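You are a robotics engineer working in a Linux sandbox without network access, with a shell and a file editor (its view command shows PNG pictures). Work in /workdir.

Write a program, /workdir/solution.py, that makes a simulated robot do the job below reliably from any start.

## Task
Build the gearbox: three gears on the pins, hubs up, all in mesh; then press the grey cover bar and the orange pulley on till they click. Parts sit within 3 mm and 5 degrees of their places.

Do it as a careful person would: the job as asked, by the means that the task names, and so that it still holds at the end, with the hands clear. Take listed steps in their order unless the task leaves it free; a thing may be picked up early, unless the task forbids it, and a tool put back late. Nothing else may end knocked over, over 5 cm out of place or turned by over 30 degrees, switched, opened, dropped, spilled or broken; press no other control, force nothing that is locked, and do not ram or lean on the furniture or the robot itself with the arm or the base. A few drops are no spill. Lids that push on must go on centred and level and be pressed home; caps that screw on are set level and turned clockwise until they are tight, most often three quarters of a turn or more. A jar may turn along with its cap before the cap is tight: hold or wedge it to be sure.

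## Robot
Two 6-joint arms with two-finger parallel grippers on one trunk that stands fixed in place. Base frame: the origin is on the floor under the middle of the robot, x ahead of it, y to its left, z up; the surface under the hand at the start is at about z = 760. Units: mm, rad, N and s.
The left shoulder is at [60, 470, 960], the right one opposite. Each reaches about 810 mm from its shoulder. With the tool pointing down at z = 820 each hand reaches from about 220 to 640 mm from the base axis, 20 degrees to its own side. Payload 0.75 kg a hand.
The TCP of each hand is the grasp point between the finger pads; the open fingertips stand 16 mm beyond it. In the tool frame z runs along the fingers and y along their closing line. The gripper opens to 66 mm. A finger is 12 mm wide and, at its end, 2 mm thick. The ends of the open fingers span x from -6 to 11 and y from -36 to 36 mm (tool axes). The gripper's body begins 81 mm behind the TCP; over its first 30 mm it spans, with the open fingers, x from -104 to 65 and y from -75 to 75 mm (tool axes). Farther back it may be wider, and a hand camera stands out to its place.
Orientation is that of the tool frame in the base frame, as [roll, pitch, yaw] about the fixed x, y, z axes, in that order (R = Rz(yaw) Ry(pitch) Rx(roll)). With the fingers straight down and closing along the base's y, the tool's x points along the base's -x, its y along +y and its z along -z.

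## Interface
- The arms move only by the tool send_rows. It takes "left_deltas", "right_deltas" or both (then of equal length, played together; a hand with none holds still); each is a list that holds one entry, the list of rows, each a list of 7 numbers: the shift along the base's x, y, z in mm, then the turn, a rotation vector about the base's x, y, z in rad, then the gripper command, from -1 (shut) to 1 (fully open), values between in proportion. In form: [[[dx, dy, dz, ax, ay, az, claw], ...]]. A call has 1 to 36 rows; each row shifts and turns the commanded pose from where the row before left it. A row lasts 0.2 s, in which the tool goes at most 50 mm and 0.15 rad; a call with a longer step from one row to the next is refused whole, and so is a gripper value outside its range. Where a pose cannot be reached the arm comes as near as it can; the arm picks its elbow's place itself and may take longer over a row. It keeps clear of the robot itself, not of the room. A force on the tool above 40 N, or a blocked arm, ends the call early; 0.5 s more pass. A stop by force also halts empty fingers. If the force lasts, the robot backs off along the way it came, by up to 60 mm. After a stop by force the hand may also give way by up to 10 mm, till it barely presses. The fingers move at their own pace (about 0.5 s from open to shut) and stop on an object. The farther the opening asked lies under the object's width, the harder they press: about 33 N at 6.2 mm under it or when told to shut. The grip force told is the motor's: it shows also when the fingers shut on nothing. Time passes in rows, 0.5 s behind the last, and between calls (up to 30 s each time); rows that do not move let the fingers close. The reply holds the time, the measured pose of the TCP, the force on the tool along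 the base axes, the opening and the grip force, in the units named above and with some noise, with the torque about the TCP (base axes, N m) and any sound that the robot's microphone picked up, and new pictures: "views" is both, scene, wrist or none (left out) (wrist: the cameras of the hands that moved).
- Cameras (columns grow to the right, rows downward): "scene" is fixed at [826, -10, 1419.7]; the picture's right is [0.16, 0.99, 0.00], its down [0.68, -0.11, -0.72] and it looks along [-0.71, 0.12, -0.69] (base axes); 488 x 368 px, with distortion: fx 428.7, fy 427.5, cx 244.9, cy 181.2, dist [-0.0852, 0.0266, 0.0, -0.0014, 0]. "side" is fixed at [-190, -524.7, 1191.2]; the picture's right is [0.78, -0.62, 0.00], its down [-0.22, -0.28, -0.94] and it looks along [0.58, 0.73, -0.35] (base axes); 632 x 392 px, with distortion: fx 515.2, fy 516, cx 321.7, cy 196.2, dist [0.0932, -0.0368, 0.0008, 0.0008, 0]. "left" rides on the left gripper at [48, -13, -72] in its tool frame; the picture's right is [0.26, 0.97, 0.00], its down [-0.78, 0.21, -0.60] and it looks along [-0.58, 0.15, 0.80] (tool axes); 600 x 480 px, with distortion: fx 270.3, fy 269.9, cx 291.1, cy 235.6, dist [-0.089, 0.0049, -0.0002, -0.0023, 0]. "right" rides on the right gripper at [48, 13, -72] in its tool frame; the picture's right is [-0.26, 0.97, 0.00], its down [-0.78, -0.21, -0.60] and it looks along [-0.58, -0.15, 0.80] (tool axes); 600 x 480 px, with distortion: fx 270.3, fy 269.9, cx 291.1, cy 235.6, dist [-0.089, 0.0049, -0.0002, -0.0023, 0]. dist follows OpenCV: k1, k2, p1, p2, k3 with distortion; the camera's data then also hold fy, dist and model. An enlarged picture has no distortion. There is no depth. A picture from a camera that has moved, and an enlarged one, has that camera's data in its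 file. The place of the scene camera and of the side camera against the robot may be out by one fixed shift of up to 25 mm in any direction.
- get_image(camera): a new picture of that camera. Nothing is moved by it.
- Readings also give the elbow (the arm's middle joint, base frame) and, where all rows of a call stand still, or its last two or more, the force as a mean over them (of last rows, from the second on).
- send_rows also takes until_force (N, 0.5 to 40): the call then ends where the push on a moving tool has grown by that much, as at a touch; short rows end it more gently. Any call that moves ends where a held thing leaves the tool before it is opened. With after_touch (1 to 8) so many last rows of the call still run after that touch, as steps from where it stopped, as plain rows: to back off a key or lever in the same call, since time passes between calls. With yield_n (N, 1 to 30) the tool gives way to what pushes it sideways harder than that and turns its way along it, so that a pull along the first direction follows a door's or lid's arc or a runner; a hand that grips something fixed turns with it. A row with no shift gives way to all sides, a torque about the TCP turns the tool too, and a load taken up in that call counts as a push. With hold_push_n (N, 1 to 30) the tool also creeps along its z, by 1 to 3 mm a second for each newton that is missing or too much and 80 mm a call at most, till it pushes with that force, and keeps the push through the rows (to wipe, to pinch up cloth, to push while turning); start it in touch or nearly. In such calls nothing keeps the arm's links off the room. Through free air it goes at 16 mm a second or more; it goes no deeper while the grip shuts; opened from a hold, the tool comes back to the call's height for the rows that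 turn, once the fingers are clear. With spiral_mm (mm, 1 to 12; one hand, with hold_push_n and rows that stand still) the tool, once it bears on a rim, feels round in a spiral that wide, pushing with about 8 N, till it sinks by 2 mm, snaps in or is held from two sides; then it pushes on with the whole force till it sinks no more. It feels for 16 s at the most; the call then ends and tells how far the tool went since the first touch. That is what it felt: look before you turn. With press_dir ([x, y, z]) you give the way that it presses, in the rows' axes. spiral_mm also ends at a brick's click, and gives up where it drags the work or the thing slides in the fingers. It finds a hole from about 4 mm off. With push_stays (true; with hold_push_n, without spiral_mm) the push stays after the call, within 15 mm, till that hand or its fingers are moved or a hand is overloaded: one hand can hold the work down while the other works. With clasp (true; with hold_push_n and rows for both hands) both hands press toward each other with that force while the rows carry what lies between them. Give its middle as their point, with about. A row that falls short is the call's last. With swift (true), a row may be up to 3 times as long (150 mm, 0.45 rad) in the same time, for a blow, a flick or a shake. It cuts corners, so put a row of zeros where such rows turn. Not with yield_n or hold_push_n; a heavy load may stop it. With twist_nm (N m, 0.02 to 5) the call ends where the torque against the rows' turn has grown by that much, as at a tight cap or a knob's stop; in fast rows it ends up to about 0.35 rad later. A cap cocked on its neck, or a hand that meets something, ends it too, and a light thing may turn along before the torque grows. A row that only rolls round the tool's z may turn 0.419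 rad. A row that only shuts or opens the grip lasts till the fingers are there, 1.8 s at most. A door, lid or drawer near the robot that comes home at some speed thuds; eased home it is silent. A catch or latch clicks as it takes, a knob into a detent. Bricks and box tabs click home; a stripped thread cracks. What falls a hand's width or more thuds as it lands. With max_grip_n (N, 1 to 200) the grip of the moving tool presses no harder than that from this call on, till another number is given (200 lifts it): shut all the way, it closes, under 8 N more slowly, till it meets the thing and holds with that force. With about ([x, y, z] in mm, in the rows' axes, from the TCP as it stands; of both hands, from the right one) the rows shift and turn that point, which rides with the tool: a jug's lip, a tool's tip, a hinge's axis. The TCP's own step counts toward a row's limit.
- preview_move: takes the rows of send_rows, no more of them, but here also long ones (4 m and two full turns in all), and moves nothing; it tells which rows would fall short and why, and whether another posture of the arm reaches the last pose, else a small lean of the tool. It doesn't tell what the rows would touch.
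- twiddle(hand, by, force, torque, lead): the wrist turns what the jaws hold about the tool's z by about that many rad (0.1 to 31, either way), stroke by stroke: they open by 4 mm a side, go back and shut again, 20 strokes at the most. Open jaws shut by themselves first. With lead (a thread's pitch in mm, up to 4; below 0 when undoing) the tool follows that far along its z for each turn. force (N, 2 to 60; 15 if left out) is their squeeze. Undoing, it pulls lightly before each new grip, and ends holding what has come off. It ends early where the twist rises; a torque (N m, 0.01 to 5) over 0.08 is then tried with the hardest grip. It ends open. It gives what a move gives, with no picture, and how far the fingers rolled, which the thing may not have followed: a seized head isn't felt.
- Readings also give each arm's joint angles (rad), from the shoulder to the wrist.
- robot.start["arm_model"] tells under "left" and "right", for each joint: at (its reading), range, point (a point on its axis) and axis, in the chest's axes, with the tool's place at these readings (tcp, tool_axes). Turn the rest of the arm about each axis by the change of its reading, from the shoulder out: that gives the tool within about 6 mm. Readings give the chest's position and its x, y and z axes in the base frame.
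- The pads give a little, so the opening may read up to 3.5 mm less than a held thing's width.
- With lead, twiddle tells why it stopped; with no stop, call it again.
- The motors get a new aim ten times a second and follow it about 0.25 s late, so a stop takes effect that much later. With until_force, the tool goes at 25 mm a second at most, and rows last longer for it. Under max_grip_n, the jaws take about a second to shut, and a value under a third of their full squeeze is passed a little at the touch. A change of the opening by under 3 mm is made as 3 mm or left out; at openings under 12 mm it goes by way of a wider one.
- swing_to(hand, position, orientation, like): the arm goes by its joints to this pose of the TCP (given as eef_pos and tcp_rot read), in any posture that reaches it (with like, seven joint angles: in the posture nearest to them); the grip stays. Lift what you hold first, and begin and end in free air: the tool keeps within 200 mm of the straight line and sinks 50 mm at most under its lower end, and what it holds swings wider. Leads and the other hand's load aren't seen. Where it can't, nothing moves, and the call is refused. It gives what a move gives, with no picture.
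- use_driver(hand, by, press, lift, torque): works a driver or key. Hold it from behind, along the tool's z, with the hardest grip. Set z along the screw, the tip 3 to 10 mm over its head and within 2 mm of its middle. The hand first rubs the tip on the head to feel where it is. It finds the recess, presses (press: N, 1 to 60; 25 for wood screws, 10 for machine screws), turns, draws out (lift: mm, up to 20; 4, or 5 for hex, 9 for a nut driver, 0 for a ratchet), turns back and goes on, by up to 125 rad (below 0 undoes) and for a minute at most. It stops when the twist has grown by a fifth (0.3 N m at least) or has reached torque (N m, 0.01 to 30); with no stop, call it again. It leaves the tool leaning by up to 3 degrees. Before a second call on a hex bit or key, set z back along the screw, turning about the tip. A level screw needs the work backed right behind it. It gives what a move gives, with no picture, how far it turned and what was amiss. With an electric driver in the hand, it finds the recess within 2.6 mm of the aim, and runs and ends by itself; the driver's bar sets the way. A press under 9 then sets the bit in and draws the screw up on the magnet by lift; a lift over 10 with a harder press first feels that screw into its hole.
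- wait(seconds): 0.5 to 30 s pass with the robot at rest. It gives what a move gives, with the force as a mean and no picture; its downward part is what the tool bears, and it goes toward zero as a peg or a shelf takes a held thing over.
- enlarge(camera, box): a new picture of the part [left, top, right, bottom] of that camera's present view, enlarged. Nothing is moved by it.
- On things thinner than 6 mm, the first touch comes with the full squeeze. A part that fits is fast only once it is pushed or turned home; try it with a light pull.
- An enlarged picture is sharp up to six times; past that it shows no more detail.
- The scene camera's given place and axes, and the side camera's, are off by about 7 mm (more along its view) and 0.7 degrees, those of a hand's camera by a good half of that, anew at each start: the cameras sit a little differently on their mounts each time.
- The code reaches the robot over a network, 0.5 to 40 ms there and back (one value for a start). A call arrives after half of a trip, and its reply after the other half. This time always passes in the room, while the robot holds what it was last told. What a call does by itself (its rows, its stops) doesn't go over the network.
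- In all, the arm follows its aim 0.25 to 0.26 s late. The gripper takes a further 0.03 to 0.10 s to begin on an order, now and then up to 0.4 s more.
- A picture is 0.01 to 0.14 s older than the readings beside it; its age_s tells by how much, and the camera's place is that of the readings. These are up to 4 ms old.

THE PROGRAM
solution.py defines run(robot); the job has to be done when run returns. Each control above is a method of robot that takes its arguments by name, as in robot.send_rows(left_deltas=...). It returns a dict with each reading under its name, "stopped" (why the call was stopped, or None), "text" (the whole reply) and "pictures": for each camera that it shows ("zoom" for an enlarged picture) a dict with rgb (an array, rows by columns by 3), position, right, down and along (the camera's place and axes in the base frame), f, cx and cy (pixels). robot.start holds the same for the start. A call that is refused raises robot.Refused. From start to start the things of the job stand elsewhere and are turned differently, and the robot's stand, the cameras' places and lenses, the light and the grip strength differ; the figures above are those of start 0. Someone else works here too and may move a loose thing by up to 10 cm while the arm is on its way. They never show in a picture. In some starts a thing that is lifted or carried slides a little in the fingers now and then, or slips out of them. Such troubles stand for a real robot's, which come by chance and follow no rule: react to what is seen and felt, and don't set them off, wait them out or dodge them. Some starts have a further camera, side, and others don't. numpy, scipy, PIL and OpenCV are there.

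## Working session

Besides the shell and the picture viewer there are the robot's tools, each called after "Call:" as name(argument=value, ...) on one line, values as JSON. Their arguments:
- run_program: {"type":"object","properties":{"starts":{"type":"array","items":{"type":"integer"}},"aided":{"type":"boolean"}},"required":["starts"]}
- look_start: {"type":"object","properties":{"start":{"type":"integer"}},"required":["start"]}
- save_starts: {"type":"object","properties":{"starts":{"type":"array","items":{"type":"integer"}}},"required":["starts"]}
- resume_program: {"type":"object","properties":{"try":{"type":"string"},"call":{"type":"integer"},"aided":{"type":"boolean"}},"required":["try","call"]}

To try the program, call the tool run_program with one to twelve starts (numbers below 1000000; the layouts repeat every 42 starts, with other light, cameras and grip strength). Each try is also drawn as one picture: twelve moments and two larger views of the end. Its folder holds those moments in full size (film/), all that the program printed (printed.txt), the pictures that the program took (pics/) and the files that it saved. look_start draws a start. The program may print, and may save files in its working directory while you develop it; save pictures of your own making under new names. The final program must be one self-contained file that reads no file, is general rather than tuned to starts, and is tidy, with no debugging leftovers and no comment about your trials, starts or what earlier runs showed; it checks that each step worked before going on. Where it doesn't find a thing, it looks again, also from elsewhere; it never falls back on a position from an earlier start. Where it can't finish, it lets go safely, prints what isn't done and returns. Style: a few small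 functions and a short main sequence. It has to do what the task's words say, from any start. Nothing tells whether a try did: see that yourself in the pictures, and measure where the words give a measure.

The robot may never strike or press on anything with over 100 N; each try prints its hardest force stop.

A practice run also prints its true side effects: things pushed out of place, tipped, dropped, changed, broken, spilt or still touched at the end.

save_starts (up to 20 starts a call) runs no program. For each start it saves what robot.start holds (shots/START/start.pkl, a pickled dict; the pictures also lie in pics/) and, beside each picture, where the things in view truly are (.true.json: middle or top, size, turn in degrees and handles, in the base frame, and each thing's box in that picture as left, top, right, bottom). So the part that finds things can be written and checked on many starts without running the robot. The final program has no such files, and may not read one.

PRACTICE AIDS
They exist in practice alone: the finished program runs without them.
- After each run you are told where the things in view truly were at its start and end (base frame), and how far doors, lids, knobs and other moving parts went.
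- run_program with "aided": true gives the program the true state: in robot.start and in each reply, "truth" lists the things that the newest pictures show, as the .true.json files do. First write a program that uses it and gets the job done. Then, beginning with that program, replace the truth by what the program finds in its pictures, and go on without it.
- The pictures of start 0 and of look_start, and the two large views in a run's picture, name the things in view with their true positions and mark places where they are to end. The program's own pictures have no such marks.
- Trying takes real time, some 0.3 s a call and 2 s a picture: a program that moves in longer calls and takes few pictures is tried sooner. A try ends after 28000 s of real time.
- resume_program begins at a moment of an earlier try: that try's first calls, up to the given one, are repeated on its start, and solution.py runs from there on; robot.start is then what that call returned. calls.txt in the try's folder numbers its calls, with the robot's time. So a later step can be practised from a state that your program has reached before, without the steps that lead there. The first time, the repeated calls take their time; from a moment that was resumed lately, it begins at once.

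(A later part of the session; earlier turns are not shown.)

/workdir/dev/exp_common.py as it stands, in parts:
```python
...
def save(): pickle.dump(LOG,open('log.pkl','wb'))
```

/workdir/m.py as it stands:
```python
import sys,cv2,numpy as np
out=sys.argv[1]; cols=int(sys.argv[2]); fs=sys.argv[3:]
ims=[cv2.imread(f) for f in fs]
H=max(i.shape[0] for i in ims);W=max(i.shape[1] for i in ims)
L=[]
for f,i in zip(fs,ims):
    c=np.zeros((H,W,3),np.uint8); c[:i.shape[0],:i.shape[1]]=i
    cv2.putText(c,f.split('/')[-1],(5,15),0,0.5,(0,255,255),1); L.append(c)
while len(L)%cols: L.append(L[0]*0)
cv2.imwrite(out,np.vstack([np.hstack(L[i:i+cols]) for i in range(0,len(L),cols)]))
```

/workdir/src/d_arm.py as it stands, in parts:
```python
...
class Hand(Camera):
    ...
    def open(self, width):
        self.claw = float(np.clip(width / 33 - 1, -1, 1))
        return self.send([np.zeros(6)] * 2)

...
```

```bash
cd /workdir; cat src/f_task.py
```

```text
# ---------------------------------------------------------------- the job

class Job:
    """The robot's hands and cameras, and where the things were last seen. The `loose` parts lie
    where they were found; the one that is `astray` has been taken up since, and perhaps `laid` down tilted."""

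    def __init__(self, robot):
        self.troubles = Trouble, robot.Refused, ValueError, cv2.error
        self.scene = Camera(robot, 'scene')
        self.hands = [Hand(robot, name, self.scene.lens.eye) for name in ('left', 'right')]
        self.base, self.origin = Base(), None
        self.loose, self.astray, self.laid, self.bench, self.lookout = {}, None, None, None, None

    @property
    def holder(self):
        return next((hand for hand in self.hands if hand.load), None)

    @property
    def clicks(self):
        return sum(hand.clicks for hand in self.hands)

    def bodies(self, but):
        others = [(T, part.solids) for part, T in self.loose.items() if part is not but]
        return [STAND, (self.origin, self.base.solids)] + others

    def over(self, part):
        """The pose over its seat at which a part is lined up."""
        return self.origin @ raised(part.seat, 40)

    def other(self, hand):
        return next(other for other in self.hands if other is not hand)

    def park(self, but=None):
        self.lookout = None
        for hand in self.hands:
            if hand is not but:
                hand.park()

    def stance(self, point):
        """The empty hand that gets to this point most easily, with its lean and facing; the other makes way."""
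        ways = [Grasp(hand.effort(aim(point, hand.bearing(point), lean)), hand, lean, hand.bearing(point))
                for hand in self.hands if not hand.load for lean in LEANS[2:] + (0.65, 0.8)]
        effort, hand, lean, facing = easiest(ways)
        if effort == np.inf:
            raise Trouble('a place is out of reach')
        self.park(but=hand)
        hand.open(66)
        return hand, lean, facing

    # ---- looking

    def inspect(self, shape, T, hand, lean, facing):
        """Looks at a thing from close by and returns its pose as this hand measures it."""
        hand.travel(viewpoint(hand, shape, T, lean, facing))
        return hand.locate(shape, T)

    def spot(self, camera, shape, T, span, **manner):
        """Likely poses of a thing near T; for a part on the bench, leaving out what the base hides."""
        screens = [(self.origin, self.base.solids)] if shape in PARTS and T[2, 3] < TABLE + 20 else []
        return spot(camera, shape, T, span, screens=screens, **manner)

    def seek(self, shape, last=None, fallen=False):
        """Looks for a thing with the scene camera, first where it was."""
        def plausible(T):
            others = [other for part, other in self.loose.items() if part is not shape and fallen]
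            return self.bench.inside(T) > 18 and all(norm((T - other)[:2, 3]) > 22 for other in others)

        guesses = self.spot(self.scene, shape, flat(400, 0, TABLE), (220, 400), plausible=plausible, fallen=fallen)
        return find(self.scene, shape, [] if last is None else [last], guesses, fallen=fallen)

    def search(self, shape, first=(), fallen=False):
        """Looks for a thing with the hands' cameras: at these poses from several sides, then all over the bench."""
        places = [(T, turn) for turn in (0, 0.8, -0.8) for T in first]
        places += [(flat(x, y, TABLE), 0) for y in (0, -160, 160, -320, 320) for x in (300, 450)]
        for T, turn in places:
            with suppress(Trouble):
                hand, lean, facing = self.stance(T[:3, 3] + 90 * UP)
                if fallen and norm((T - self.origin)[:2, 3]) < 130:
                    with suppress(Trouble):
                        self.origin = self.inspect(self.base, on_bench(self.origin), hand, lean, facing)
                hand.travel(viewpoint(hand, shape, T, lean, facing + turn))
                found = find(hand, shape, self.spot(hand, shape, flat(*T[:3, 3]), 95, fallen=fallen), fallen=fallen)
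                if found is not None and -25 < height_of(shape, found) < 90:
                    log('found', shape.name, show(found), show(resting(shape, found)))
                    return resting(shape, found)
        raise Trouble(f'the {shape.name} is nowhere to be seen')

    def seek_fallen(self, part):
        """Finds a part however it lies: where it was laid or where the scene camera sees it, else about the base."""
        hint, self.laid = self.laid, None
        for fallen in (False, True):
            hint = self.seek(part, fallen=fallen) if hint is None else hint
        log('fallen', None if hint is None else show(hint))
        places = (hint, raised(self.origin, 40), on_bench(self.origin))
        return self.search(part, [T for T in places if T is not None], fallen=True)

    def align_scene(self, seen):
        """Corrects the scene camera's place by a close look at the base, which has to stand still meanwhile."""
        close = self.inspect(self.base, self.origin, *self.stance(seen[:3, 3] + 90 * UP))
        self.park()
        again = self.seek(self.base, seen)
        if again is None or norm((again - seen)[:3, 3]) > 8:
            raise Trouble('the base does not stand still')
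        self.scene.shift, self.origin = (close - seen)[:3, 3], on_bench(close)

    def survey(self):
        """Finds the base and the loose parts anew, with the arms out of the way."""
        self.park()
        if not self.holder:
            self.bench = BenchMap(self.scene.view())
        found = self.seek(self.base, self.origin)
        if found is not None or not self.astray:  # a fallen part may cover the base
            self.origin = on_bench(self.search(self.base) if found is None else found)
        if found is not None and not self.scene.shift.any():
            self.align_scene(found)
            return self.survey()
        away = self.base.parts + (self.astray,)
        places = {part: self.seek(part, self.loose.get(part)) for part in PARTS if part not in away}
        self.loose = {part: on_bench(T) for part, T in places.items() if T is not None}
        log('survey', show(self.origin), *[None if T is None else T[:3, 3].round() for part, T in places.items()])

    def post_lookout(self, hand):
        """Brings the other hand to where it sees the base under the part that this hand holds."""
        other = self.other(hand)
        other.open(66)
        other.travel(lookout_pose(other, self.origin, hand.bodies()))
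        self.lookout = other, other.locate(self.base, on_bench(self.origin))

    def see_base(self, hand):
        self.origin = follow(hand.zoom(apply(self.origin, self.base.corners), 3), self.base, upright(self.origin), 2.7)

    def watch(self, hand):
        """Measures the held part and the base; returns how far the part is from its seat."""
        hand.see_load()
        T = hand.pose @ hand.held
        if self.lookout:
            other, origin = self.lookout
            across = origin @ inv(self.origin)
            view = other.zoom(np.vstack([apply(origin, self.base.corners), apply(across @ T, hand.load.corners)]), 8)
            view.blockers += [(across @ B, solids) for B, solids in hand.bodies()]
            seen = follow(view, hand.load, across @ T, 0.3)
            view.blockers.append((seen, hand.load.solids))
            self.lookout = other, follow(view, self.base, upright(origin), 2.7)
            self.origin = T @ inv(seen) @ self.lookout[1]
        else:
            self.see_base(hand)
        log('watch', hand, self, inv(self.origin @ hand.load.seat) @ hand.pose @ hand.held)
        return (T - self.origin @ hand.load.seat)[:3, 3]

    def is_seated(self, part):
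        """Looks whether the part sits on its seat. If so it counts as one with the base."""
        count = PARTS.index(part)
        self.base, whole = Base(PARTS[:count]), Base(PARTS[:count + 1])
        with suppress(Trouble):
            hand, lean, facing = self.stance(apply(self.origin @ part.seat, part.height * UP))
            self.origin = self.inspect(whole, on_bench(self.origin), hand, lean, facing)
            seat = self.origin @ part.seat
            T = follow(hand.zoom(apply(seat, part.corners), 14), part, seat)
            log('placed', part.name, show(inv(seat) @ T))
            if (abs(inv(seat) @ T)[:3, 3] < (2.5, 2.5, 3.5)).all() and tilt_of(inv(seat) @ T) < 0.08:
                self.base = whole
        return self.base is whole

    # ---- fetching

    def free_spots(self, part):
        """Poses in which the part could lie on the bare bench between the arms, well spread."""
        spots = []
        for x, y in itertools.product(range(250, 440, 15), range(-210, 211, 15)):
            for yaw in [0] if part.round else np.arange(12) * np.pi / 6:
                T = flat(x, y, TABLE, yaw)
                points = apply(T, footprint(part))
                room = min(self.bench.room(points), 40)
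                if room > 18:
                    spots.append((min(room, clearance(points, self.bodies(part)) - 12), T))
        chosen = []
        for room, T in sorted(spots, key=lambda spot: abs(spot[1][1, 3]) / 40 - spot[0]):
            new = all(norm(T[:2, 3] - S[:2, 3]) > 50 or abs(wrap(yaw_of(T) - yaw_of(S))) > 0.3 for S in chosen)
            if room > 12 and new:
                chosen.append(T)
        return chosen[:12 if part.round else 48]

    def onward(self, part, T):
        return best_carry(self.hands, part, T, self.over(part), self.bodies(part), True)

    def detour(self, part, T):
        """What it adds to the effort to lay the part down at T on its way."""
        return 2 + min(self.onward(part, T)[0], 50)

    def choose_grasp(self, part):
        """The grasp for taking a level part to its seat or, where that is awkward, to a better spot first; or None."""
        ways = [self.onward(part, self.loose[part])[:2]]
        for T in self.free_spots(part) if ways[0][0] > AWKWARD else ():
            effort, grasp, _ = best_carry(self.hands, part, self.loose[part], T, self.bodies(part), False)
            if effort < np.inf:
                ways.append((effort + self.detour(part, T), grasp))
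        effort, grasp = easiest(ways)
        return grasp if effort < np.inf else None

    def approach(self, hand, part, goal, width, clear):
        """Brings the hand down from the height clear to this pose on a loose part, following the part as it looks."""
        T = self.loose[part]
        offset = pose(-apply(T, part.middle)) @ goal
        log('plan', part.name, hand.name, round(lean_of(goal), 2), round(wrap(heading(goal) - hand.bearing(T[:3, 3])), 1), width)
        self.park(but=hand)
        hand.open(66)
        self.loose[part] = self.inspect(part, T, hand, lean_of(goal), heading(goal))

        def look():
            seen = follow(hand.zoom(apply(self.loose[part], part.corners), 8), part, self.loose[part])
            self.loose[part] = hand.calibrate(part, seen, T)
            return pose(apply(self.loose[part], part.middle)) @ offset

        hand.open(width)
        goal = pose(apply(self.loose[part], part.middle)) @ offset
        hand.settle(goal, look, (clear - 4, clear / 5, 0, 0, 0, 0), (1.5, 2.5, 1.3), clear)

    def take(self, hand, part, goal, width, clear):
        self.approach(hand, part, goal, width, clear)
        self.astray = part
        hand.grip(part, self.loose.pop(part))
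        hand.rise(clear)

    def pick(self, part):
        """Takes a loose part up as it is needed; tells if so. Where it lies too badly for that, it is put to rights."""
        T = self.loose[part]
        grasp = self.choose_grasp(part) if tilt_of(T) < 0.1 else None
        if grasp:
            self.take(grasp.hand, part, grasp_pose(part, T, grasp.lean, grasp.facing), part.grip + 16, part.height + 16)
            grasp.hand.see_load()
            return True
        effort, hand, goal, width = best_hold(self.hands, part, T, self.bodies(part))
        log('hold', effort)
        if effort < np.inf:
            self.take(hand, part, goal, width, 48)
            with suppress(Trouble):
                hand.see_load()
            self.deliver(hand, to_seat=False)
        else:
            self.drag(part)
        return False

    def drag(self, part):
        """Draws a part that leaves no room for the fingers into the open, with their shut tips on its top."""
        T, bodies = self.loose[part], self.bodies(part)
        top = apply(T, part.corners)[:, 2].max() * UP + apply(T, part.middle) * (1, 1, 0)
        goals = [(hand, aim(top + 5 * UP, hand.bearing(top) + turn, lean))
                 for hand in self.hands for lean in LEANS for turn in TURNS]
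        effort, hand, goal = easiest((hand.effort(goal) + crowding(part, T, goal, bodies, -16), hand, goal)
                                     for hand, goal in goals)
        if effort == np.inf:
            raise Trouble(f'the {part.name} is out of reach')

        def room(shift):
            gaps = [clearance(apply(pose(shift * share) @ T, footprint(part)), bodies) for share in (0.3, 0.6, 1)]
            return min(gaps[0] + 25, gaps[1] + 12, gaps[2], self.bench.inside(pose(shift) @ T), 45) - norm(shift) / 12

        shift = max((flat(yaw=k * np.pi / 8)[:3, 0] * length for k in range(16) for length in (20, 40, 65)), key=room)
        log('drag', shift, room(shift), room(shift * 0))
        self.approach(hand, part, goal, 0, 45)
        hand.rise(-6, 2)
        hand.push(6)
        hand.push(6, shift)
        hand.ease()
        hand.rise(45)

    def turn_over(self, giver):
        """Turns the held part over: both hands roll on their sides, and the other takes it from the far face."""
        part, taker = giver.load, self.other(giver)
        taker.open(66)
        sideways = pose((380, 0, TABLE + 185), (-giver.side * np.pi / 2, 0, 0))
        giver.travel(sideways @ aim((0, 0, 0), 0, lean_of(giver.pose)))
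        giver.see_load()
        T = giver.pose @ giver.held @ pose(part.height * UP, (np.pi, 0, 0))

        def goal():
            if part.round:
                return T @ aim((0, 0, 0), np.arctan2(T[2, 1], T[2, 0]), 0.1)
            return T @ flat(yaw=0 if T[0, 0] > 0 else np.pi) @ aim((28, 0, -2), 0, 0.2)

        for back in (110, 60, 25, 0, 0, 0, 0, 0):
            taker.travel(goal() @ flat(z=-back))
            taker.learn(goal() @ flat(z=-back))
            T = find(taker, part, [T @ flat(x, y) for x in (0, -14, 14) for y in (0, -14, 14)])
            if T is None:
                raise Trouble(f'the other hand does not see the {part.name}')
            log('take', back, show(inv(goal()) @ taker.pose), taker.force, giver.force)
            if (abs(inv(goal()) @ taker.pose)[:3, 3] < 3.5).all():
                break
        else:
            raise Trouble(f'the {taker.name} hand does not settle')
        taker.grip(part, T)
        giver.load = None
        giver.open(66)
        giver.park()
        taker.see_load()

    def deliver(self, hand, to_seat=True):
        """Takes the held part to its seat or, where that is awkward, to a better spot; tells whether to its seat."""
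        part = hand.load
        direct, facing = hand.placing(self.over(part)) if to_seat else (np.inf, None)
        ways = [(direct, None, None)]
        for T in self.free_spots(part) if direct > AWKWARD else ():
            effort, goal, tilt = hand.laying(T, self.bodies(part))
            if effort < np.inf:
                ways.append((effort + self.detour(part, T), goal, tilt))
        effort, aside, tilt = easiest(ways)
        if effort == np.inf:
            raise Trouble(f'there is no place in reach for the {part.name}')
        if aside is None:
            self.set_on(hand, facing)
        else:
            log('lay', round(tilt, 2), round(lean_of(aside), 2), round(effort, 1))
            self.astray, self.laid = (part, aside @ hand.held) if tilt > 0.4 else (None, None)
            hand.set_down(aside)
        return aside is None

    # ---- fitting

    def set_on(self, hand, facing):
        """Lines the held part up over its pins, brings it down on them and lets go."""
        part, beside = hand.load, False
        clear = 8 + (BLUE.seat[2, 3] + BLUE.height - part.seat[2, 3] if part is BAR else part.entry)

        def goal_at(height):
            return hand.carrying(self.origin @ raised(part.seat, height), facing)

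        def look():
            self.watch(hand)
            return goal_at(clear)

        self.origin = self.inspect(self.base, on_bench(self.origin), hand, lean_of(hand.pose), facing)
        hand.travel(goal_at(clear + 20))
        if part is BAR:
            self.post_lookout(hand)
        for _ in range(6):
            if not beside:
                hand.settle(look(), look, (8, 0, 0, 0, 0), (1.3, 1.3, 3))
            hand.land(goal_at(part.entry - 5), clear - part.entry + 12)
            offset = self.watch(hand)
            beside = offset[2] > part.entry - 2 and norm(offset[:2]) > 1.15
            if beside:
                hand.slack[:2] -= 0.7 * offset[:2]
            elif self.lower(hand, offset) < part.entry - 8:
                hand.let_go(9 if part.teeth else 16)
                return hand.rise(40)
            hand.rise(clear - part.entry + 22)
        raise Trouble(f'the {part.name} does not find its pins')

    def lower(self, hand, offset):
        """Slides the part down its pins, feeling round where it bears on their tips; returns the gap that is left."""
        snags = 0
        while offset[2] > 3.5 and norm(offset[:2]) < 3.5 and snags < 3:
            gap = offset[2]
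            if hand.force[2] < 6:
                hand.rise(-min(gap, 15), 2)
            elif snags == 0 or gap < hand.load.entry - 4:
                hand.push(8, yield_n=3)
            else:
                hand.push(10, spiral_mm=4)
            offset = self.watch(hand)
            snags += offset[2] > gap - 1
        hand.ease()
        return offset[2]

    def press(self, part):
        """Presses the part down with the fingertips, one on either side of its hole; tells whether it clicked."""
        hand, lean, facing = self.stance(apply(self.origin @ part.seat, part.height * UP))

        def goal():
            return aim(apply(self.origin @ part.seat, (part.height + 8) * UP), facing, lean) @ pose((5 * lean, 0, 0))

        def look():
            self.see_base(hand)
            return goal()

        clicks = self.clicks
        hand.open(16 if part.round else 12)
        hand.travel(raised(goal(), 30))
        hand.settle(look(), look, (10, 0, 0, 0), (2, 2, 3))
        hand.rise(-8, 2)
        for force in (12, 20, 26, 30, 30, 30):
            if self.clicks == clicks:
                hand.push(force, yield_n=1)
                log('press', force, hand.force, hand.pose[:3, 3] - goal()[:3, 3])
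        hand.ease()
        hand.rise(40)
        return self.clicks > clicks

    def attempt(self, part, clicks):
        """Goes on with a part from wherever it is now; returns True once it is on for good."""
        self.survey()
        if not (self.holder or part in self.loose or self.is_seated(part)):
            self.loose[part] = self.seek_fallen(part)
        if part in self.loose and not self.pick(part):
            return False
        if self.holder:
            if not self.deliver(self.holder):
                return False
            if not self.is_seated(part):
                raise Trouble(f'the {part.name} is not on its seat')
        if part.teeth or self.clicks > clicks or self.press(part) or self.press(part):
            return True
        self.base, self.loose[part] = Base(self.base.parts[:-1]), self.origin @ part.seat
        if self.pick(part):  # its faces look alike, but it clicks on only one way up
            self.turn_over(self.holder)
            self.deliver(self.holder, to_seat=False)
        raise Trouble(f'the {part.name} does not click')

    def fit(self, part):
        """Fits one part. After a failed step it looks afresh; after every third it takes the part anew."""
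        clicks, reasons = self.clicks, [f'the {part.name} cannot be brought to its seat']
        self.astray = self.laid = None
        for number in range(1, 19):
            try:
                if self.holder and number % 3 == 0:
                    self.deliver(self.holder, to_seat=False)
                if self.attempt(part, clicks):
                    return
            except self.troubles as trouble:
                reasons.append(str(trouble))
                log('trouble:', trouble)
            if reasons.count(reasons[-1]) > 4:
                break
        raise Trouble(reasons[-1])

    def finish(self):
        """Lays down what is still held and takes the hands clear."""
        with suppress(*self.troubles):
            if self.holder:
                self.deliver(self.holder, to_seat=False)
        with suppress(*self.troubles):
            if self.holder:
                self.holder.set_down_below()
        self.park()


def run(robot):
    job = Job(robot)
    debug_start(robot, job)
    left = list(PARTS)
    try:
        for hand in job.hands:
            hand.find_fingertips()
        while left:
            job.fit(left[0])
            left.pop(0)
    except job.troubles as trouble:
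        print(f'Not fitted: {", ".join(part.name for part in left)} ({trouble}).')
    job.finish()
```

```bash
cd /workdir; P=runs/064_start4212/pics; python3 m.py v/a.png 4 $P/009_scene.png $P/052_scene.png $P/065_scene.png $P/072_right.png $P/073_zoom.png $P/077_zoom.png $P/081_zoom.png $P/083_zoom.png $P/086_zoom.png $P/089_zoom.png $P/092_zoom.png $(ls $P/09[3-9]_*.png $P/10[0-9]_*.png | head -5); ls $P/09[3-9]_*.png $P/10[0-9]_*.png $P/11[0-9]_*.png
```

```text
runs/064_start4212/pics/103_scene.png
runs/064_start4212/pics/104_zoom.png
runs/064_start4212/pics/105_zoom.png
runs/064_start4212/pics/106_zoom.png
runs/064_start4212/pics/107_zoom.png
runs/064_start4212/pics/108_scene.png
runs/064_start4212/pics/109_zoom.png
runs/064_start4212/pics/110_zoom.png
runs/064_start4212/pics/111_zoom.png
runs/064_start4212/pics/112_zoom.png
runs/064_start4212/pics/113_zoom.png
runs/064_start4212/pics/114_zoom.png
runs/064_start4212/pics/118_zoom.png
runs/064_start4212/pics/119_zoom.pngls: cannot access 'runs/064_start4212/pics/09[3-9]_*.png': No such file or directory
ls: cannot access 'runs/064_start4212/pics/09[3-9]_*.png': No such file or directory
```

View /workdir/v/a.png

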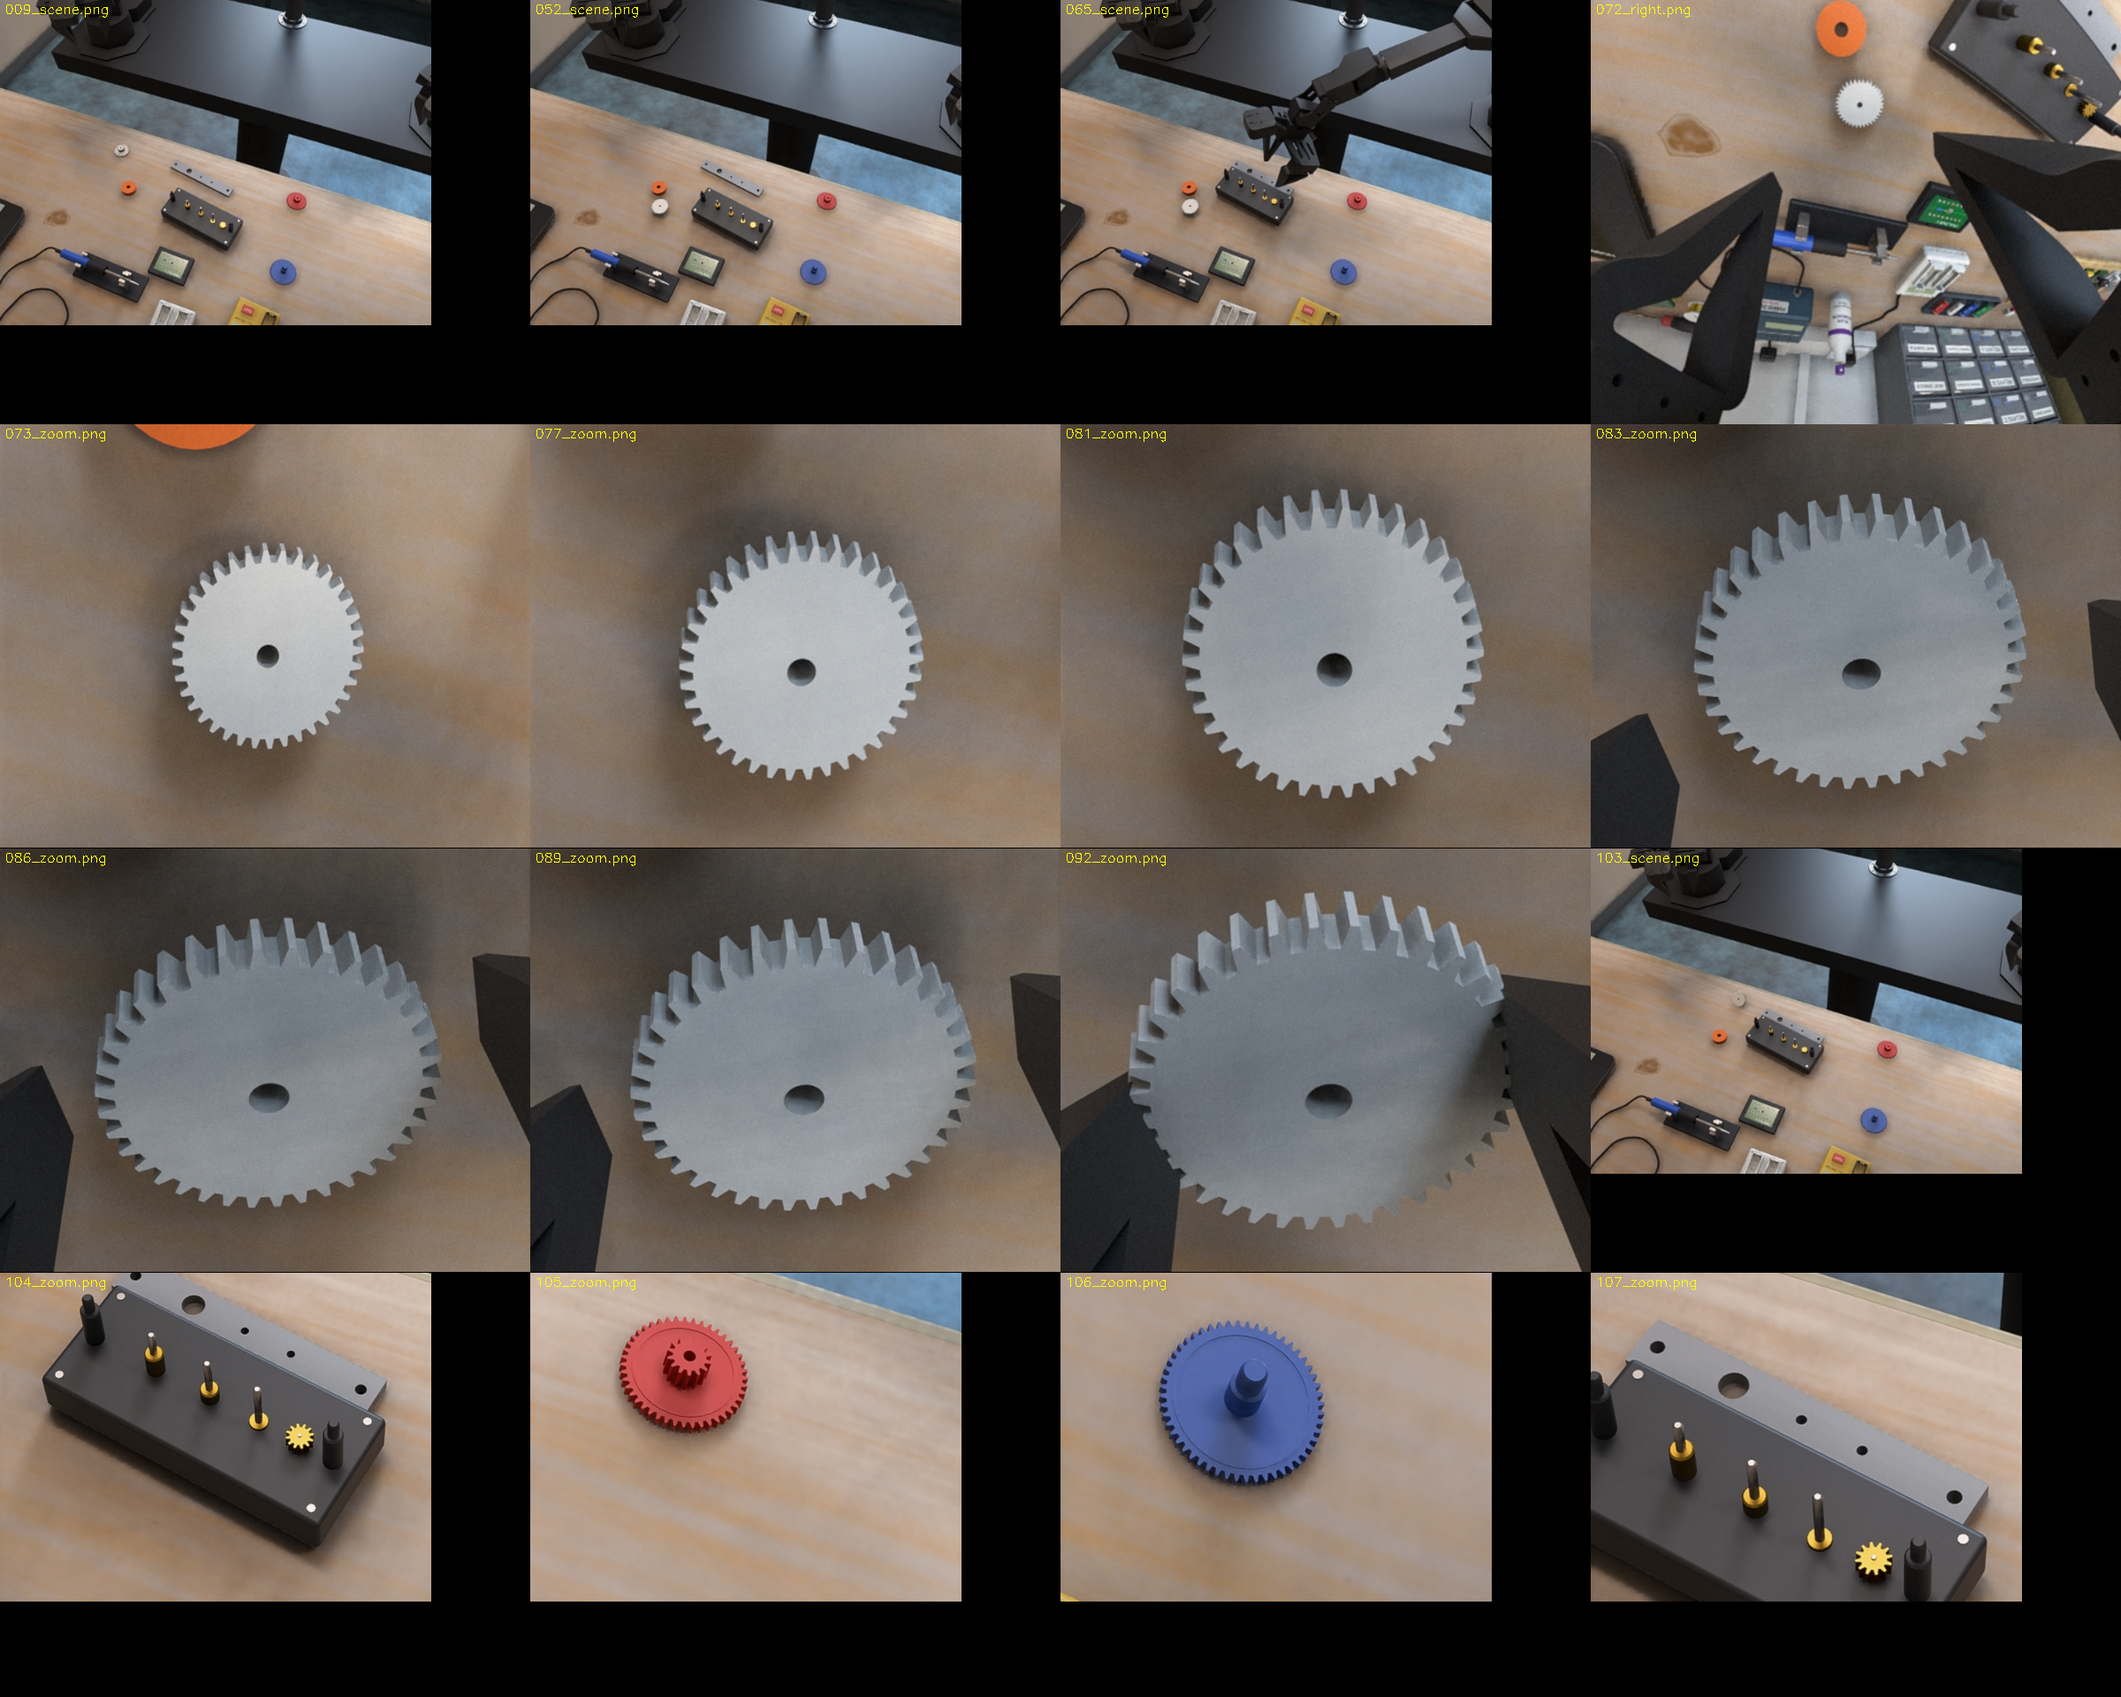

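```bash
cd /workdir; P=runs/064_start4212/pics; python3 m.py v/a.png 4 $P/014_zoom.png $P/016_zoom.png $P/028_zoom.png $P/032_zoom.png $P/036_zoom.png $P/039_zoom.png $P/042_zoom.png $P/045_zoom.png $P/048_zoom.png $P/052_scene.png $P/053_zoom.png $P/054_zoom.png; python3 - <<'E'
from PIL import Image
im=Image.open('v/a.png'); im.resize((im.width*2//3, im.height*2//3)).save('v/a.png')
E
```

```text
(no output)
```

View /workdir/v/a.png

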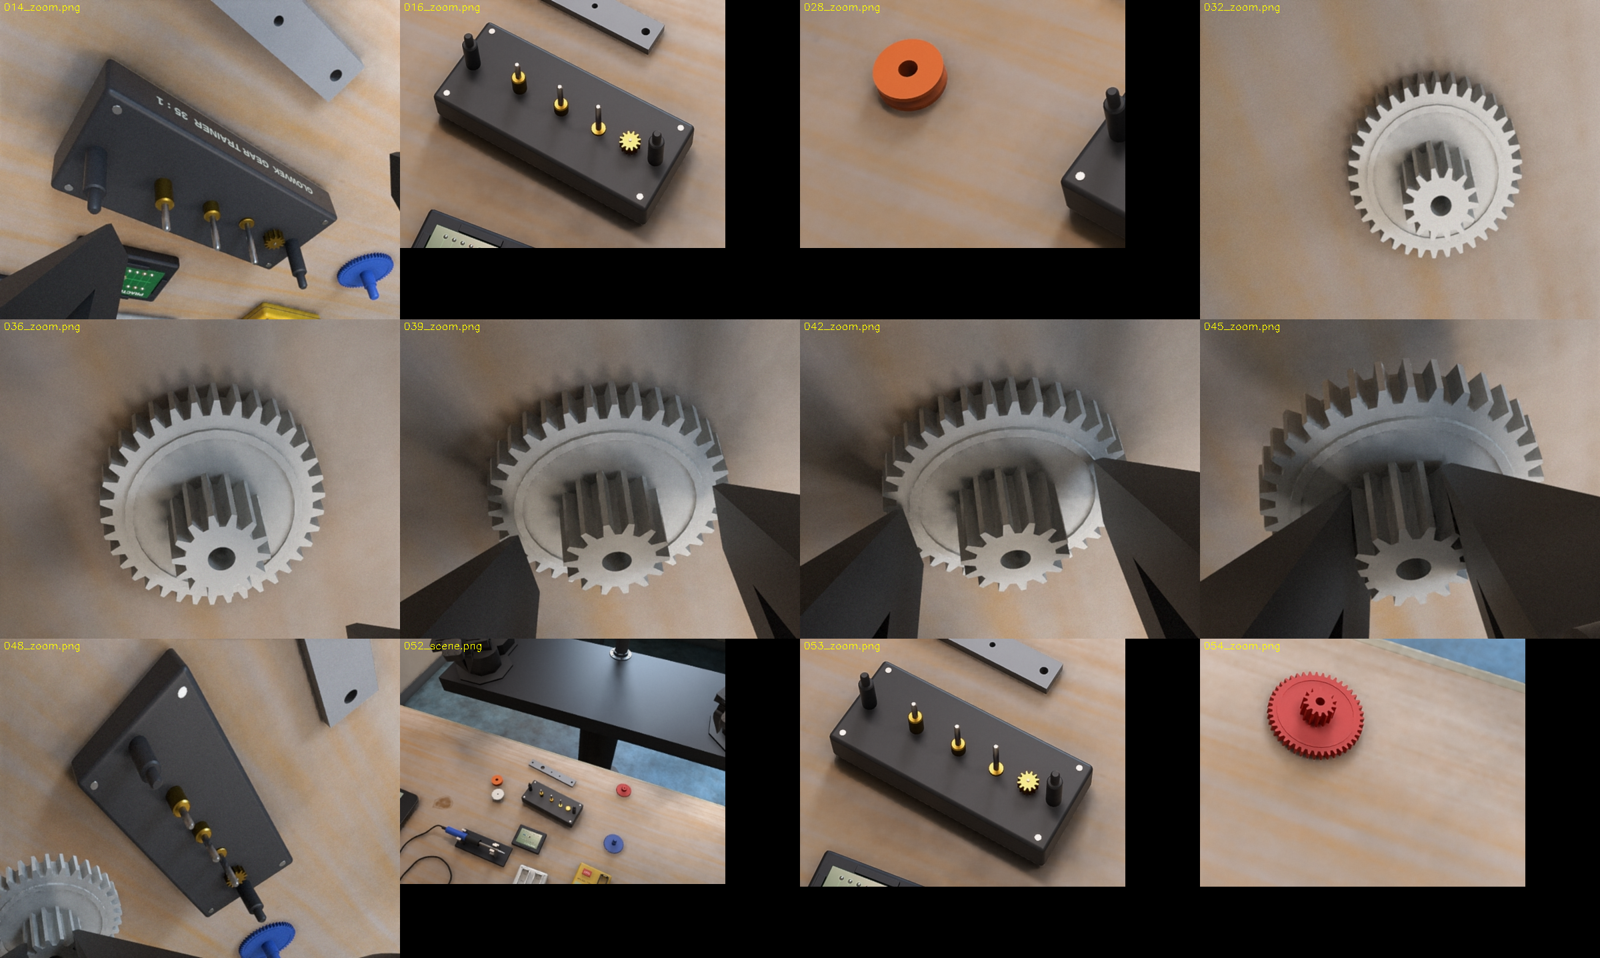

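```bash
cd /workdir; cat src/c_vision.py
```

```text
# ---------------------------------------------------------------- vision

SURE, LIKELY = 0.64, 0.52  # shares of a model's edges that agree with the picture


class View:
    """One picture without distortion, its camera's pose and the bodies that stand in the way."""

    def __init__(self, picture):
        self.f = np.array([picture['f'], picture.get('fy', picture['f'])])
        self.c = np.array([picture['cx'], picture['cy']])
        rgb = np.ascontiguousarray(picture['rgb'])
        if 'dist' in picture:
            K = np.array([[self.f[0], 0, self.c[0]], [0, self.f[1], self.c[1]], [0, 0, 1]])
            rgb = cv2.undistort(rgb, K, np.array(picture['dist'], float))
        self.image = cv2.GaussianBlur(rgb.astype(np.float32), (0, 0), 0.7)
        self.size = np.array(rgb.shape[1::-1])
        axes = Rotation.from_matrix(np.array([picture[k] for k in ('right', 'down', 'along')]).T)
        self.pose = pose(picture['position'], axes.as_rotvec())
        self.blockers = []

    @property
    def eye(self):
        return self.pose[:3, 3]

    def pixels(self, points):
        local = apply(inv(self.pose), points)
        return local[..., :2] / np.maximum(local[..., 2:], 1) * self.f + self.c

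    def colours(self, pixels):
        grid = pixels.reshape(len(pixels), -1, 2).clip(-9, 9999).astype(np.float32)
        found = cv2.remap(self.image, grid, None, cv2.INTER_LINEAR, borderMode=cv2.BORDER_REPLICATE)
        return found.reshape(pixels.shape[:-1] + (3,))

    def shows(self, points):
        pixels = self.pixels(points)
        inside = ((pixels > 3) & (pixels < self.size - 4)).all(-1)
        return inside & ~hidden(self.eye, points, self.blockers, 0.8)

    def grain(self, point):
        """The size of a pixel at this point, in mm."""
        return max(apply(inv(self.pose), point)[2], 20) / self.f[0]


def variant(view, shape, T, turn, depth=0.0, tilt=0.0):
    """T turned about its own axes, moved along the line of sight by a fraction of its distance, and tilted."""
    centre = apply(T, shape.middle)
    sight = centre - view.eye
    return pose(sight * depth) @ about(centre, unit(np.cross(sight, T[:3, 2])) * tilt) @ T @ about(shape.middle, turn)


def scan(view, shape, T, axes, span, step, options, count, face=None):
    """Slides the outline of the shape, or of this face of it, in each of its variants along the first two
    axes, within span of T. Returns the best matches, each as its score, the shifted T and the variant's options."""
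    plane = pose(apply(T, shape.middle), turn_of(axes))
    eye = apply(inv(plane), view.eye)
    outlines = [solid.corners for solid in shape.solids] if face is None else [face]
    places = [inv(plane) @ variant(view, shape, T, *option) for option in options]
    rays = [np.array([apply(place, corners) - eye for place in places]) for corners in outlines]
    polygons = [(eye - ray * eye[2] / ray[..., 2:])[..., :2].clip(-200, 200) / step for ray in rays]
    half = int(max(abs(polygon).max() for polygon in polygons)) + 4
    reach = (np.broadcast_to(span, 2) / step).astype(int)
    x, y = np.meshgrid(*[np.arange(-r - half, r + half + 1) * step for r in reach])
    points = apply(plane, np.dstack([x, y, 0 * x]))
    colours = cv2.GaussianBlur(view.colours(view.pixels(points)), (0, 0), 1.0)
    slope = np.array(np.gradient(colours @ shape.tint)) / (colours.mean(2) + 30)
    slope *= cv2.erode(view.shows(points).astype(np.uint8), np.ones((3, 3))) / (norm(slope, axis=0) + 0.03)
    inflow = -(np.gradient(slope[0], axis=0) + np.gradient(slope[1], axis=1)).astype(np.float32)
    best, which = -np.ones(2 * reach[::-1] + 1), np.zeros(2 * reach[::-1] + 1, int)
    for i in range(len(options)):
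        mask = np.zeros((2 * half + 1, 2 * half + 1), np.uint8)
        for polygon in polygons:
            corners = ((polygon[i] + half) * 16).astype(np.int32)
            cv2.fillPoly(mask, [cv2.convexHull(corners) if face is None else corners], 255, cv2.LINE_8, 4)
        mask = cv2.GaussianBlur(mask.astype(np.float32) / 255, (0, 0), 0.6)
        score = cv2.matchTemplate(inflow, mask, cv2.TM_CCORR) / (norm(np.gradient(mask), axis=0).sum() + 1)
        which[score > best] = i
        best = np.maximum(best, score)
    found = []
    for _ in range(count):
        row, col = np.unravel_index(best.argmax(), best.shape)
        shift = plane[:3, :2] @ ((col, row) - reach) * step
        found.append((best.max(), pose(shift) @ T, options[which[row, col]]))
        gap = 8 if step > 1 else 3
        best[max(row - gap, 0):row + gap + 1, max(col - gap, 0):col + gap + 1] = -1
    return found


def attitudes(shape):
    """Turns that lead from lying flat to roughly any way in which a fallen thing may lie."""
    if not shape.round:
        return [turn_of(pose(turn=(0, slope, 0)) @ pose(turn=(roll, 0, 0)))
                for slope in (0, 0.3, -0.3) for roll in np.arange(-2, 4) * np.pi / 6]
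    rings = ((0, 1), (0.7, 6), (1.3, 9)) + (((1.85, 9), (2.4, 6), (np.pi, 1)) if shape.teeth else ())
    return [tilt * flat(yaw=2 * np.pi * k / count)[:3, 0] for tilt, count in rings for k in range(count)]


def spot(camera, shape, T, span, swing=np.pi / 2, plausible=lambda guess: True, fallen=False, screens=()):
    """Yields likely poses of a shape that lies level with T, within span and swing of it, the best first."""
    if shape.round:
        turns = attitudes(shape) if fallen else [0 * UP]
    else:
        turns = np.outer(np.arange(-swing, swing, 0.07), UP)
    options = list(itertools.product(turns, (-0.06, 0, 0.06)))
    view = camera.view()
    view.blockers += screens
    found = scan(view, shape, T, np.eye(4), span, 2.0 if shape.round else 3.0, options, 40)
    yield from itertools.islice(filter(plausible, (variant(view, shape, G, option[0]) for _, G, option in found)), 5)


def match(view, T, edges, reach):
    """For each edge point, the plane through the eye that holds the nearest like edge, and a weight."""
    points = apply(T, edges[:, :3])
    uv = view.pixels(points)
    along = unit(view.pixels(points + 0.1 * edges[:, 3:6] @ T[:3, :3].T) - uv)
    out = along[:, ::-1] * (1, -1)
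    out *= np.sign(((view.pixels(points + 0.1 * edges[:, 6:9] @ T[:3, :3].T) - uv) * out).sum(1))[:, None]
    k = int(reach / view.grain(points.mean(0))) + 2
    steps = np.arange(-k - 2.0, k + 3)
    strip = uv[:, None, None] + steps[:, None, None] * out[:, None, None] + np.c_[[-1, 0, 1]] * along[:, None, None]
    profile = view.colours(strip).mean(2)
    change = (profile[:, :-2] - profile[:, 2:]) / (profile.mean((1, 2), keepdims=True) + 60)
    cue = edges[:, None, 9:]
    answer = np.where(cue.any(2), (change * cue).sum(2), norm(change, axis=2) / 1.7)
    i = (answer[:, 1:-1] * (1 - 0.5 * (steps[2:-2] / k) ** 2)).argmax(1)
    before, peak, after = (answer[np.arange(len(i)), i + d] for d in range(3))
    offset = i - k + np.clip(0.5 * (before - after) / np.minimum(before - 2 * peak + after, -1e-6), -0.5, 0.5)
    seen = (uv + offset[:, None] * out - view.c) / view.f
    planes = unit(np.c_[out, -(out * seen).sum(1)]) @ view.pose[:3, :3].T
    return planes, np.clip((peak - 0.015) / 0.05, 0, 1) * (peak >= np.maximum(before, after))


def fit(view, edges_of, T, reaches, stiffness):
    """Draws the pose T onto the picture's edges, against a stiffness of its turn about each axis.
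    Returns it with the share of the edges that agree."""
    first, quality, hold = T, 0.0, np.r_[stiffness, [0.01] * 3]
    for k, reach in enumerate(reaches):
        if k % 3 == 0:
            edges = edges_of(apply(inv(T), view.eye))
            edges = edges[view.shows(apply(T, edges[:, :3]))]
        if len(edges) < 30:
            return T, 0.0
        planes, weight = match(view, T, edges, reach)
        grain = view.grain(T[:3, 3])
        for _ in range(4):
            points = apply(T, edges[:, :3])
            centre = points.mean(0)
            miss = (planes * (points - view.eye)).sum(1)
            w = weight / (1 + (miss / max(reach / 4, grain / 2)) ** 2)
            J = np.c_[np.cross(points - centre, planes) / 50, planes]
            drift = np.r_[50 * turn_of(T @ inv(first)), 0, 0, 0]
            d = -np.linalg.solve(J.T @ (J * w[:, None]) + np.diag(hold), J.T @ (w * miss) + hold * drift)
            T = pose(d[3:]) @ about(centre, d[:3] / 50) @ T
        quality = ((np.abs(miss) < 0.12 + 0.7 * grain) & (weight > 0.3)).sum() / (len(edges) + 5)
    moved = norm(T[:3, 3] - first[:3, 3]) / norm(first[:3, 3] - view.eye)
    strayed = moved > 0.25 or norm(turn_of(T @ inv(first))) > 0.3
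    return (first, 0.0) if strayed else (T, quality)


def best(results, enough=1.0):
    """The best of these pairs of a pose and its quality, or the first that is good enough."""
    found = None, -1.0
    for result in results:
        found = max(found, result, key=lambda pair: pair[1])
        if found[1] > enough:
            break
    return found


def openness(eye, T):
    """How squarely the eye looks at a face of the thing at T, from 0 to 1."""
    return abs(unit(eye - T[:3, 3]) @ T[:3, 2])


def track(view, shape, T, slack, steadiness=0.02):
    """Refines a pose that is known to within slack (mm); steadiness is the trust in its tilt."""
    reaches = [r for r in (8, 6, 4, 3, 2, 1.5, 1) if r <= slack] + [0.7, 0.5, 0.3]
    return fit(view, shape.edges, T, reaches, (steadiness, steadiness, 0.02))


def hunt(view, shape, T, span, steadiness=0.02):
    """Refines the pose of a long thing that may be out by span (mm) across the line of sight."""
    shifts = itertools.product(np.arange(-span, span + 1, 7), repeat=2)
    rough = best(track(view, shape, pose(view.pose[:3, :2] @ shift) @ T, 6, max(steadiness, 0.2)) for shift in shifts)
    return best([rough] + [track(view, shape, rough[0] @ flat(x), 3, steadiness) for x in (-5, 0, 5)])


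def measure(view, shape, T):
    """Refines a rough pose, which may be off by some mm and, for a long thing, end for end."""
    if not shape.round:
        return best((best(hunt(view, shape, variant(view, shape, T, yaw * UP, depth), 7) for yaw in (0, np.pi))
                     for depth in (0, 0.06, -0.06)), SURE)
    yaws, step, face = [0], 0.6, None
    if shape.teeth:
        corners = tooth_outline(shape.teeth)
        yaws, step = np.arange(4) * np.pi / 2 / shape.teeth, 0.35
        face = np.c_[corners.real, corners.imag, shape.face * (apply(inv(T), view.eye)[2] > 0) + 0 * corners.real]
    options = list(itertools.product(np.outer(yaws, UP), np.arange(-0.09, 0.1, 0.03), (-0.06, 0, 0.06)))
    return best(track(view, shape, variant(view, shape, G, *option), 1 if shape.teeth else 1.5)
                for _, G, option in scan(view, shape, T, view.pose, 7, step, options, 3, face))


def overlay(view, shape, T):
    """Moves and turns the shape's outline onto the patch of its colour near T; returns the pose and its score."""
    for span, spread in ((15, 0.25), (5, 0.12), (3, 0.06)):
        sways = np.array(list(itertools.product((-spread, 0, spread), repeat=2)))
        turns = sways @ (np.eye(3)[:2] if shape.round else np.diag([0, 0.5, 0.3])[1:])
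        options = list(itertools.product(turns, (-spread / 3, 0, spread / 3)))
        score, T, option = scan(view, shape, T, view.pose, span, 1.0 if shape.round else 1.5, options, 1)[0]
        T = variant(view, shape, T, *option)
    return T, score


def orient(view, shape, T):
    """Measures a fallen thing near T, trying out every way in which it may lie. A face of it has to
    be seen, for any two straight lines look like a thing edge on."""
    centre = flat(*apply(T, shape.middle), yaw_of(T))
    starts = [centre @ pose(turn=turn) @ pose(-shape.middle) for turn in attitudes(shape)]
    distinct = []
    for G, _ in sorted((overlay(view, shape, G) for G in starts), key=lambda guess: -guess[1]):
        if openness(view.eye, G) > 0.15 and all(G[:3, 2] @ other[:3, 2] < 0.99 for other in distinct):
            distinct.append(G)
    results = [track(view, shape, G, 4) for G in starts if not shape.teeth]
    results += [measure(view, shape, G) for G in distinct[:9 if shape.round else 4]]
    G, quality = best([(T, 0.0)] + [(G, quality) for G, quality in results if openness(view.eye, G) > 0.25])
    if shape.teeth:
        return best([(G, quality), track(view, shape, G @ about(shape.middle, (np.pi, 0, 0)), 1)])
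    return G, quality


def height_of(shape, T):
    return apply(T, shape.corners)[:, 2].min() - TABLE


def find(camera, shape, *guesses, fallen=False):
    """Looks closely at these lists of guesses in turn; returns the shape's pose or None."""
    refine, margin, least = (orient, 22, SURE) if fallen else (measure, 14, LIKELY)
    results = (refine(camera.zoom(apply(G, shape.corners), margin), shape, G) for G in itertools.chain(*guesses))
    T, quality = best(((T, quality) for T, quality in results if -60 < height_of(shape, T) < 260), SURE)
    return T if quality > least else None


def resting(shape, T):
    """A roughly measured pose, set level if it nearly is, and on the bench unless it lies on something else."""
    if T[2, 2] < 0 and not shape.teeth:
        T = T @ about(shape.middle, (np.pi, 0, 0))
    if tilt_of(T) < 0.1:
        T = upright(T)
    return raised(T, -height_of(shape, T)) if height_of(shape, T) < 18 else T


def follow(view, shape, T, steadiness=0.02):
    """The pose of a thing that was at T a moment ago."""
    found = track(view, shape, T, 1.5, steadiness)
    if found[1] < 0.68:
        found = best([found, measure(view, shape, T) if shape.round else hunt(view, shape, T, 14, steadiness)])
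    if found[1] < 0.6 and shape.teeth:  # in shadow, a gear's face may be darker than the flanks of its teeth
        found = best([found, fit(view, shape.plain_edges, found[0], (0.5, 0.3, 0.3), [0.02] * 3)])
    if found[1] < 0.45:
        raise Trouble(f'the {shape.name} is not where it was')
    return found[0]


class BenchMap:
    """Where a view shows the bare bench, and how its near edge runs."""

    def __init__(self, view):
        y, x = np.meshgrid(np.arange(-450.0, 450, 3), np.arange(120.0, 650, 3))
        points = np.dstack([x, y, TABLE + 0 * x])
        colours = cv2.GaussianBlur(view.colours(view.pixels(points)), (0, 0), 1.0)
        light = colours.mean(2)
        hue = colours / (light[..., None] + 1)
        middle = (abs(x - 400) < 90) & (abs(y) < 250)
        bare = view.shows(points) & (light > 0.5 * np.median(light[middle]))
        bare &= norm(hue - np.median(hue[middle], axis=0), axis=2) < 0.2
        bare = cv2.morphologyEx(bare.astype(np.uint8), cv2.MORPH_OPEN, np.ones((9, 9)))
        _, patches = cv2.connectedComponents(bare)
        bare &= patches == np.bincount(patches[bare > 0], minlength=1).argmax()
        self.slope, self.edge = siegelslopes(x[bare.argmax(0), 0][50:250], y[0, 50:250])
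        self.gaps = 3 * cv2.distanceTransform(bare, cv2.DIST_L2, 5)

    def inside(self, T):
        """How far a pose lies behind the near edge."""
        return T[0, 3] - self.edge - self.slope * T[1, 3]

    def room(self, points):
        """How far these points are from anything that is not bare bench."""
        cells = ((points[:, :2] - (120, -450)) / 3).clip(0, np.array(self.gaps.shape) - 1).astype(int)
        return self.gaps[cells[:, 0], cells[:, 1]].min()
```

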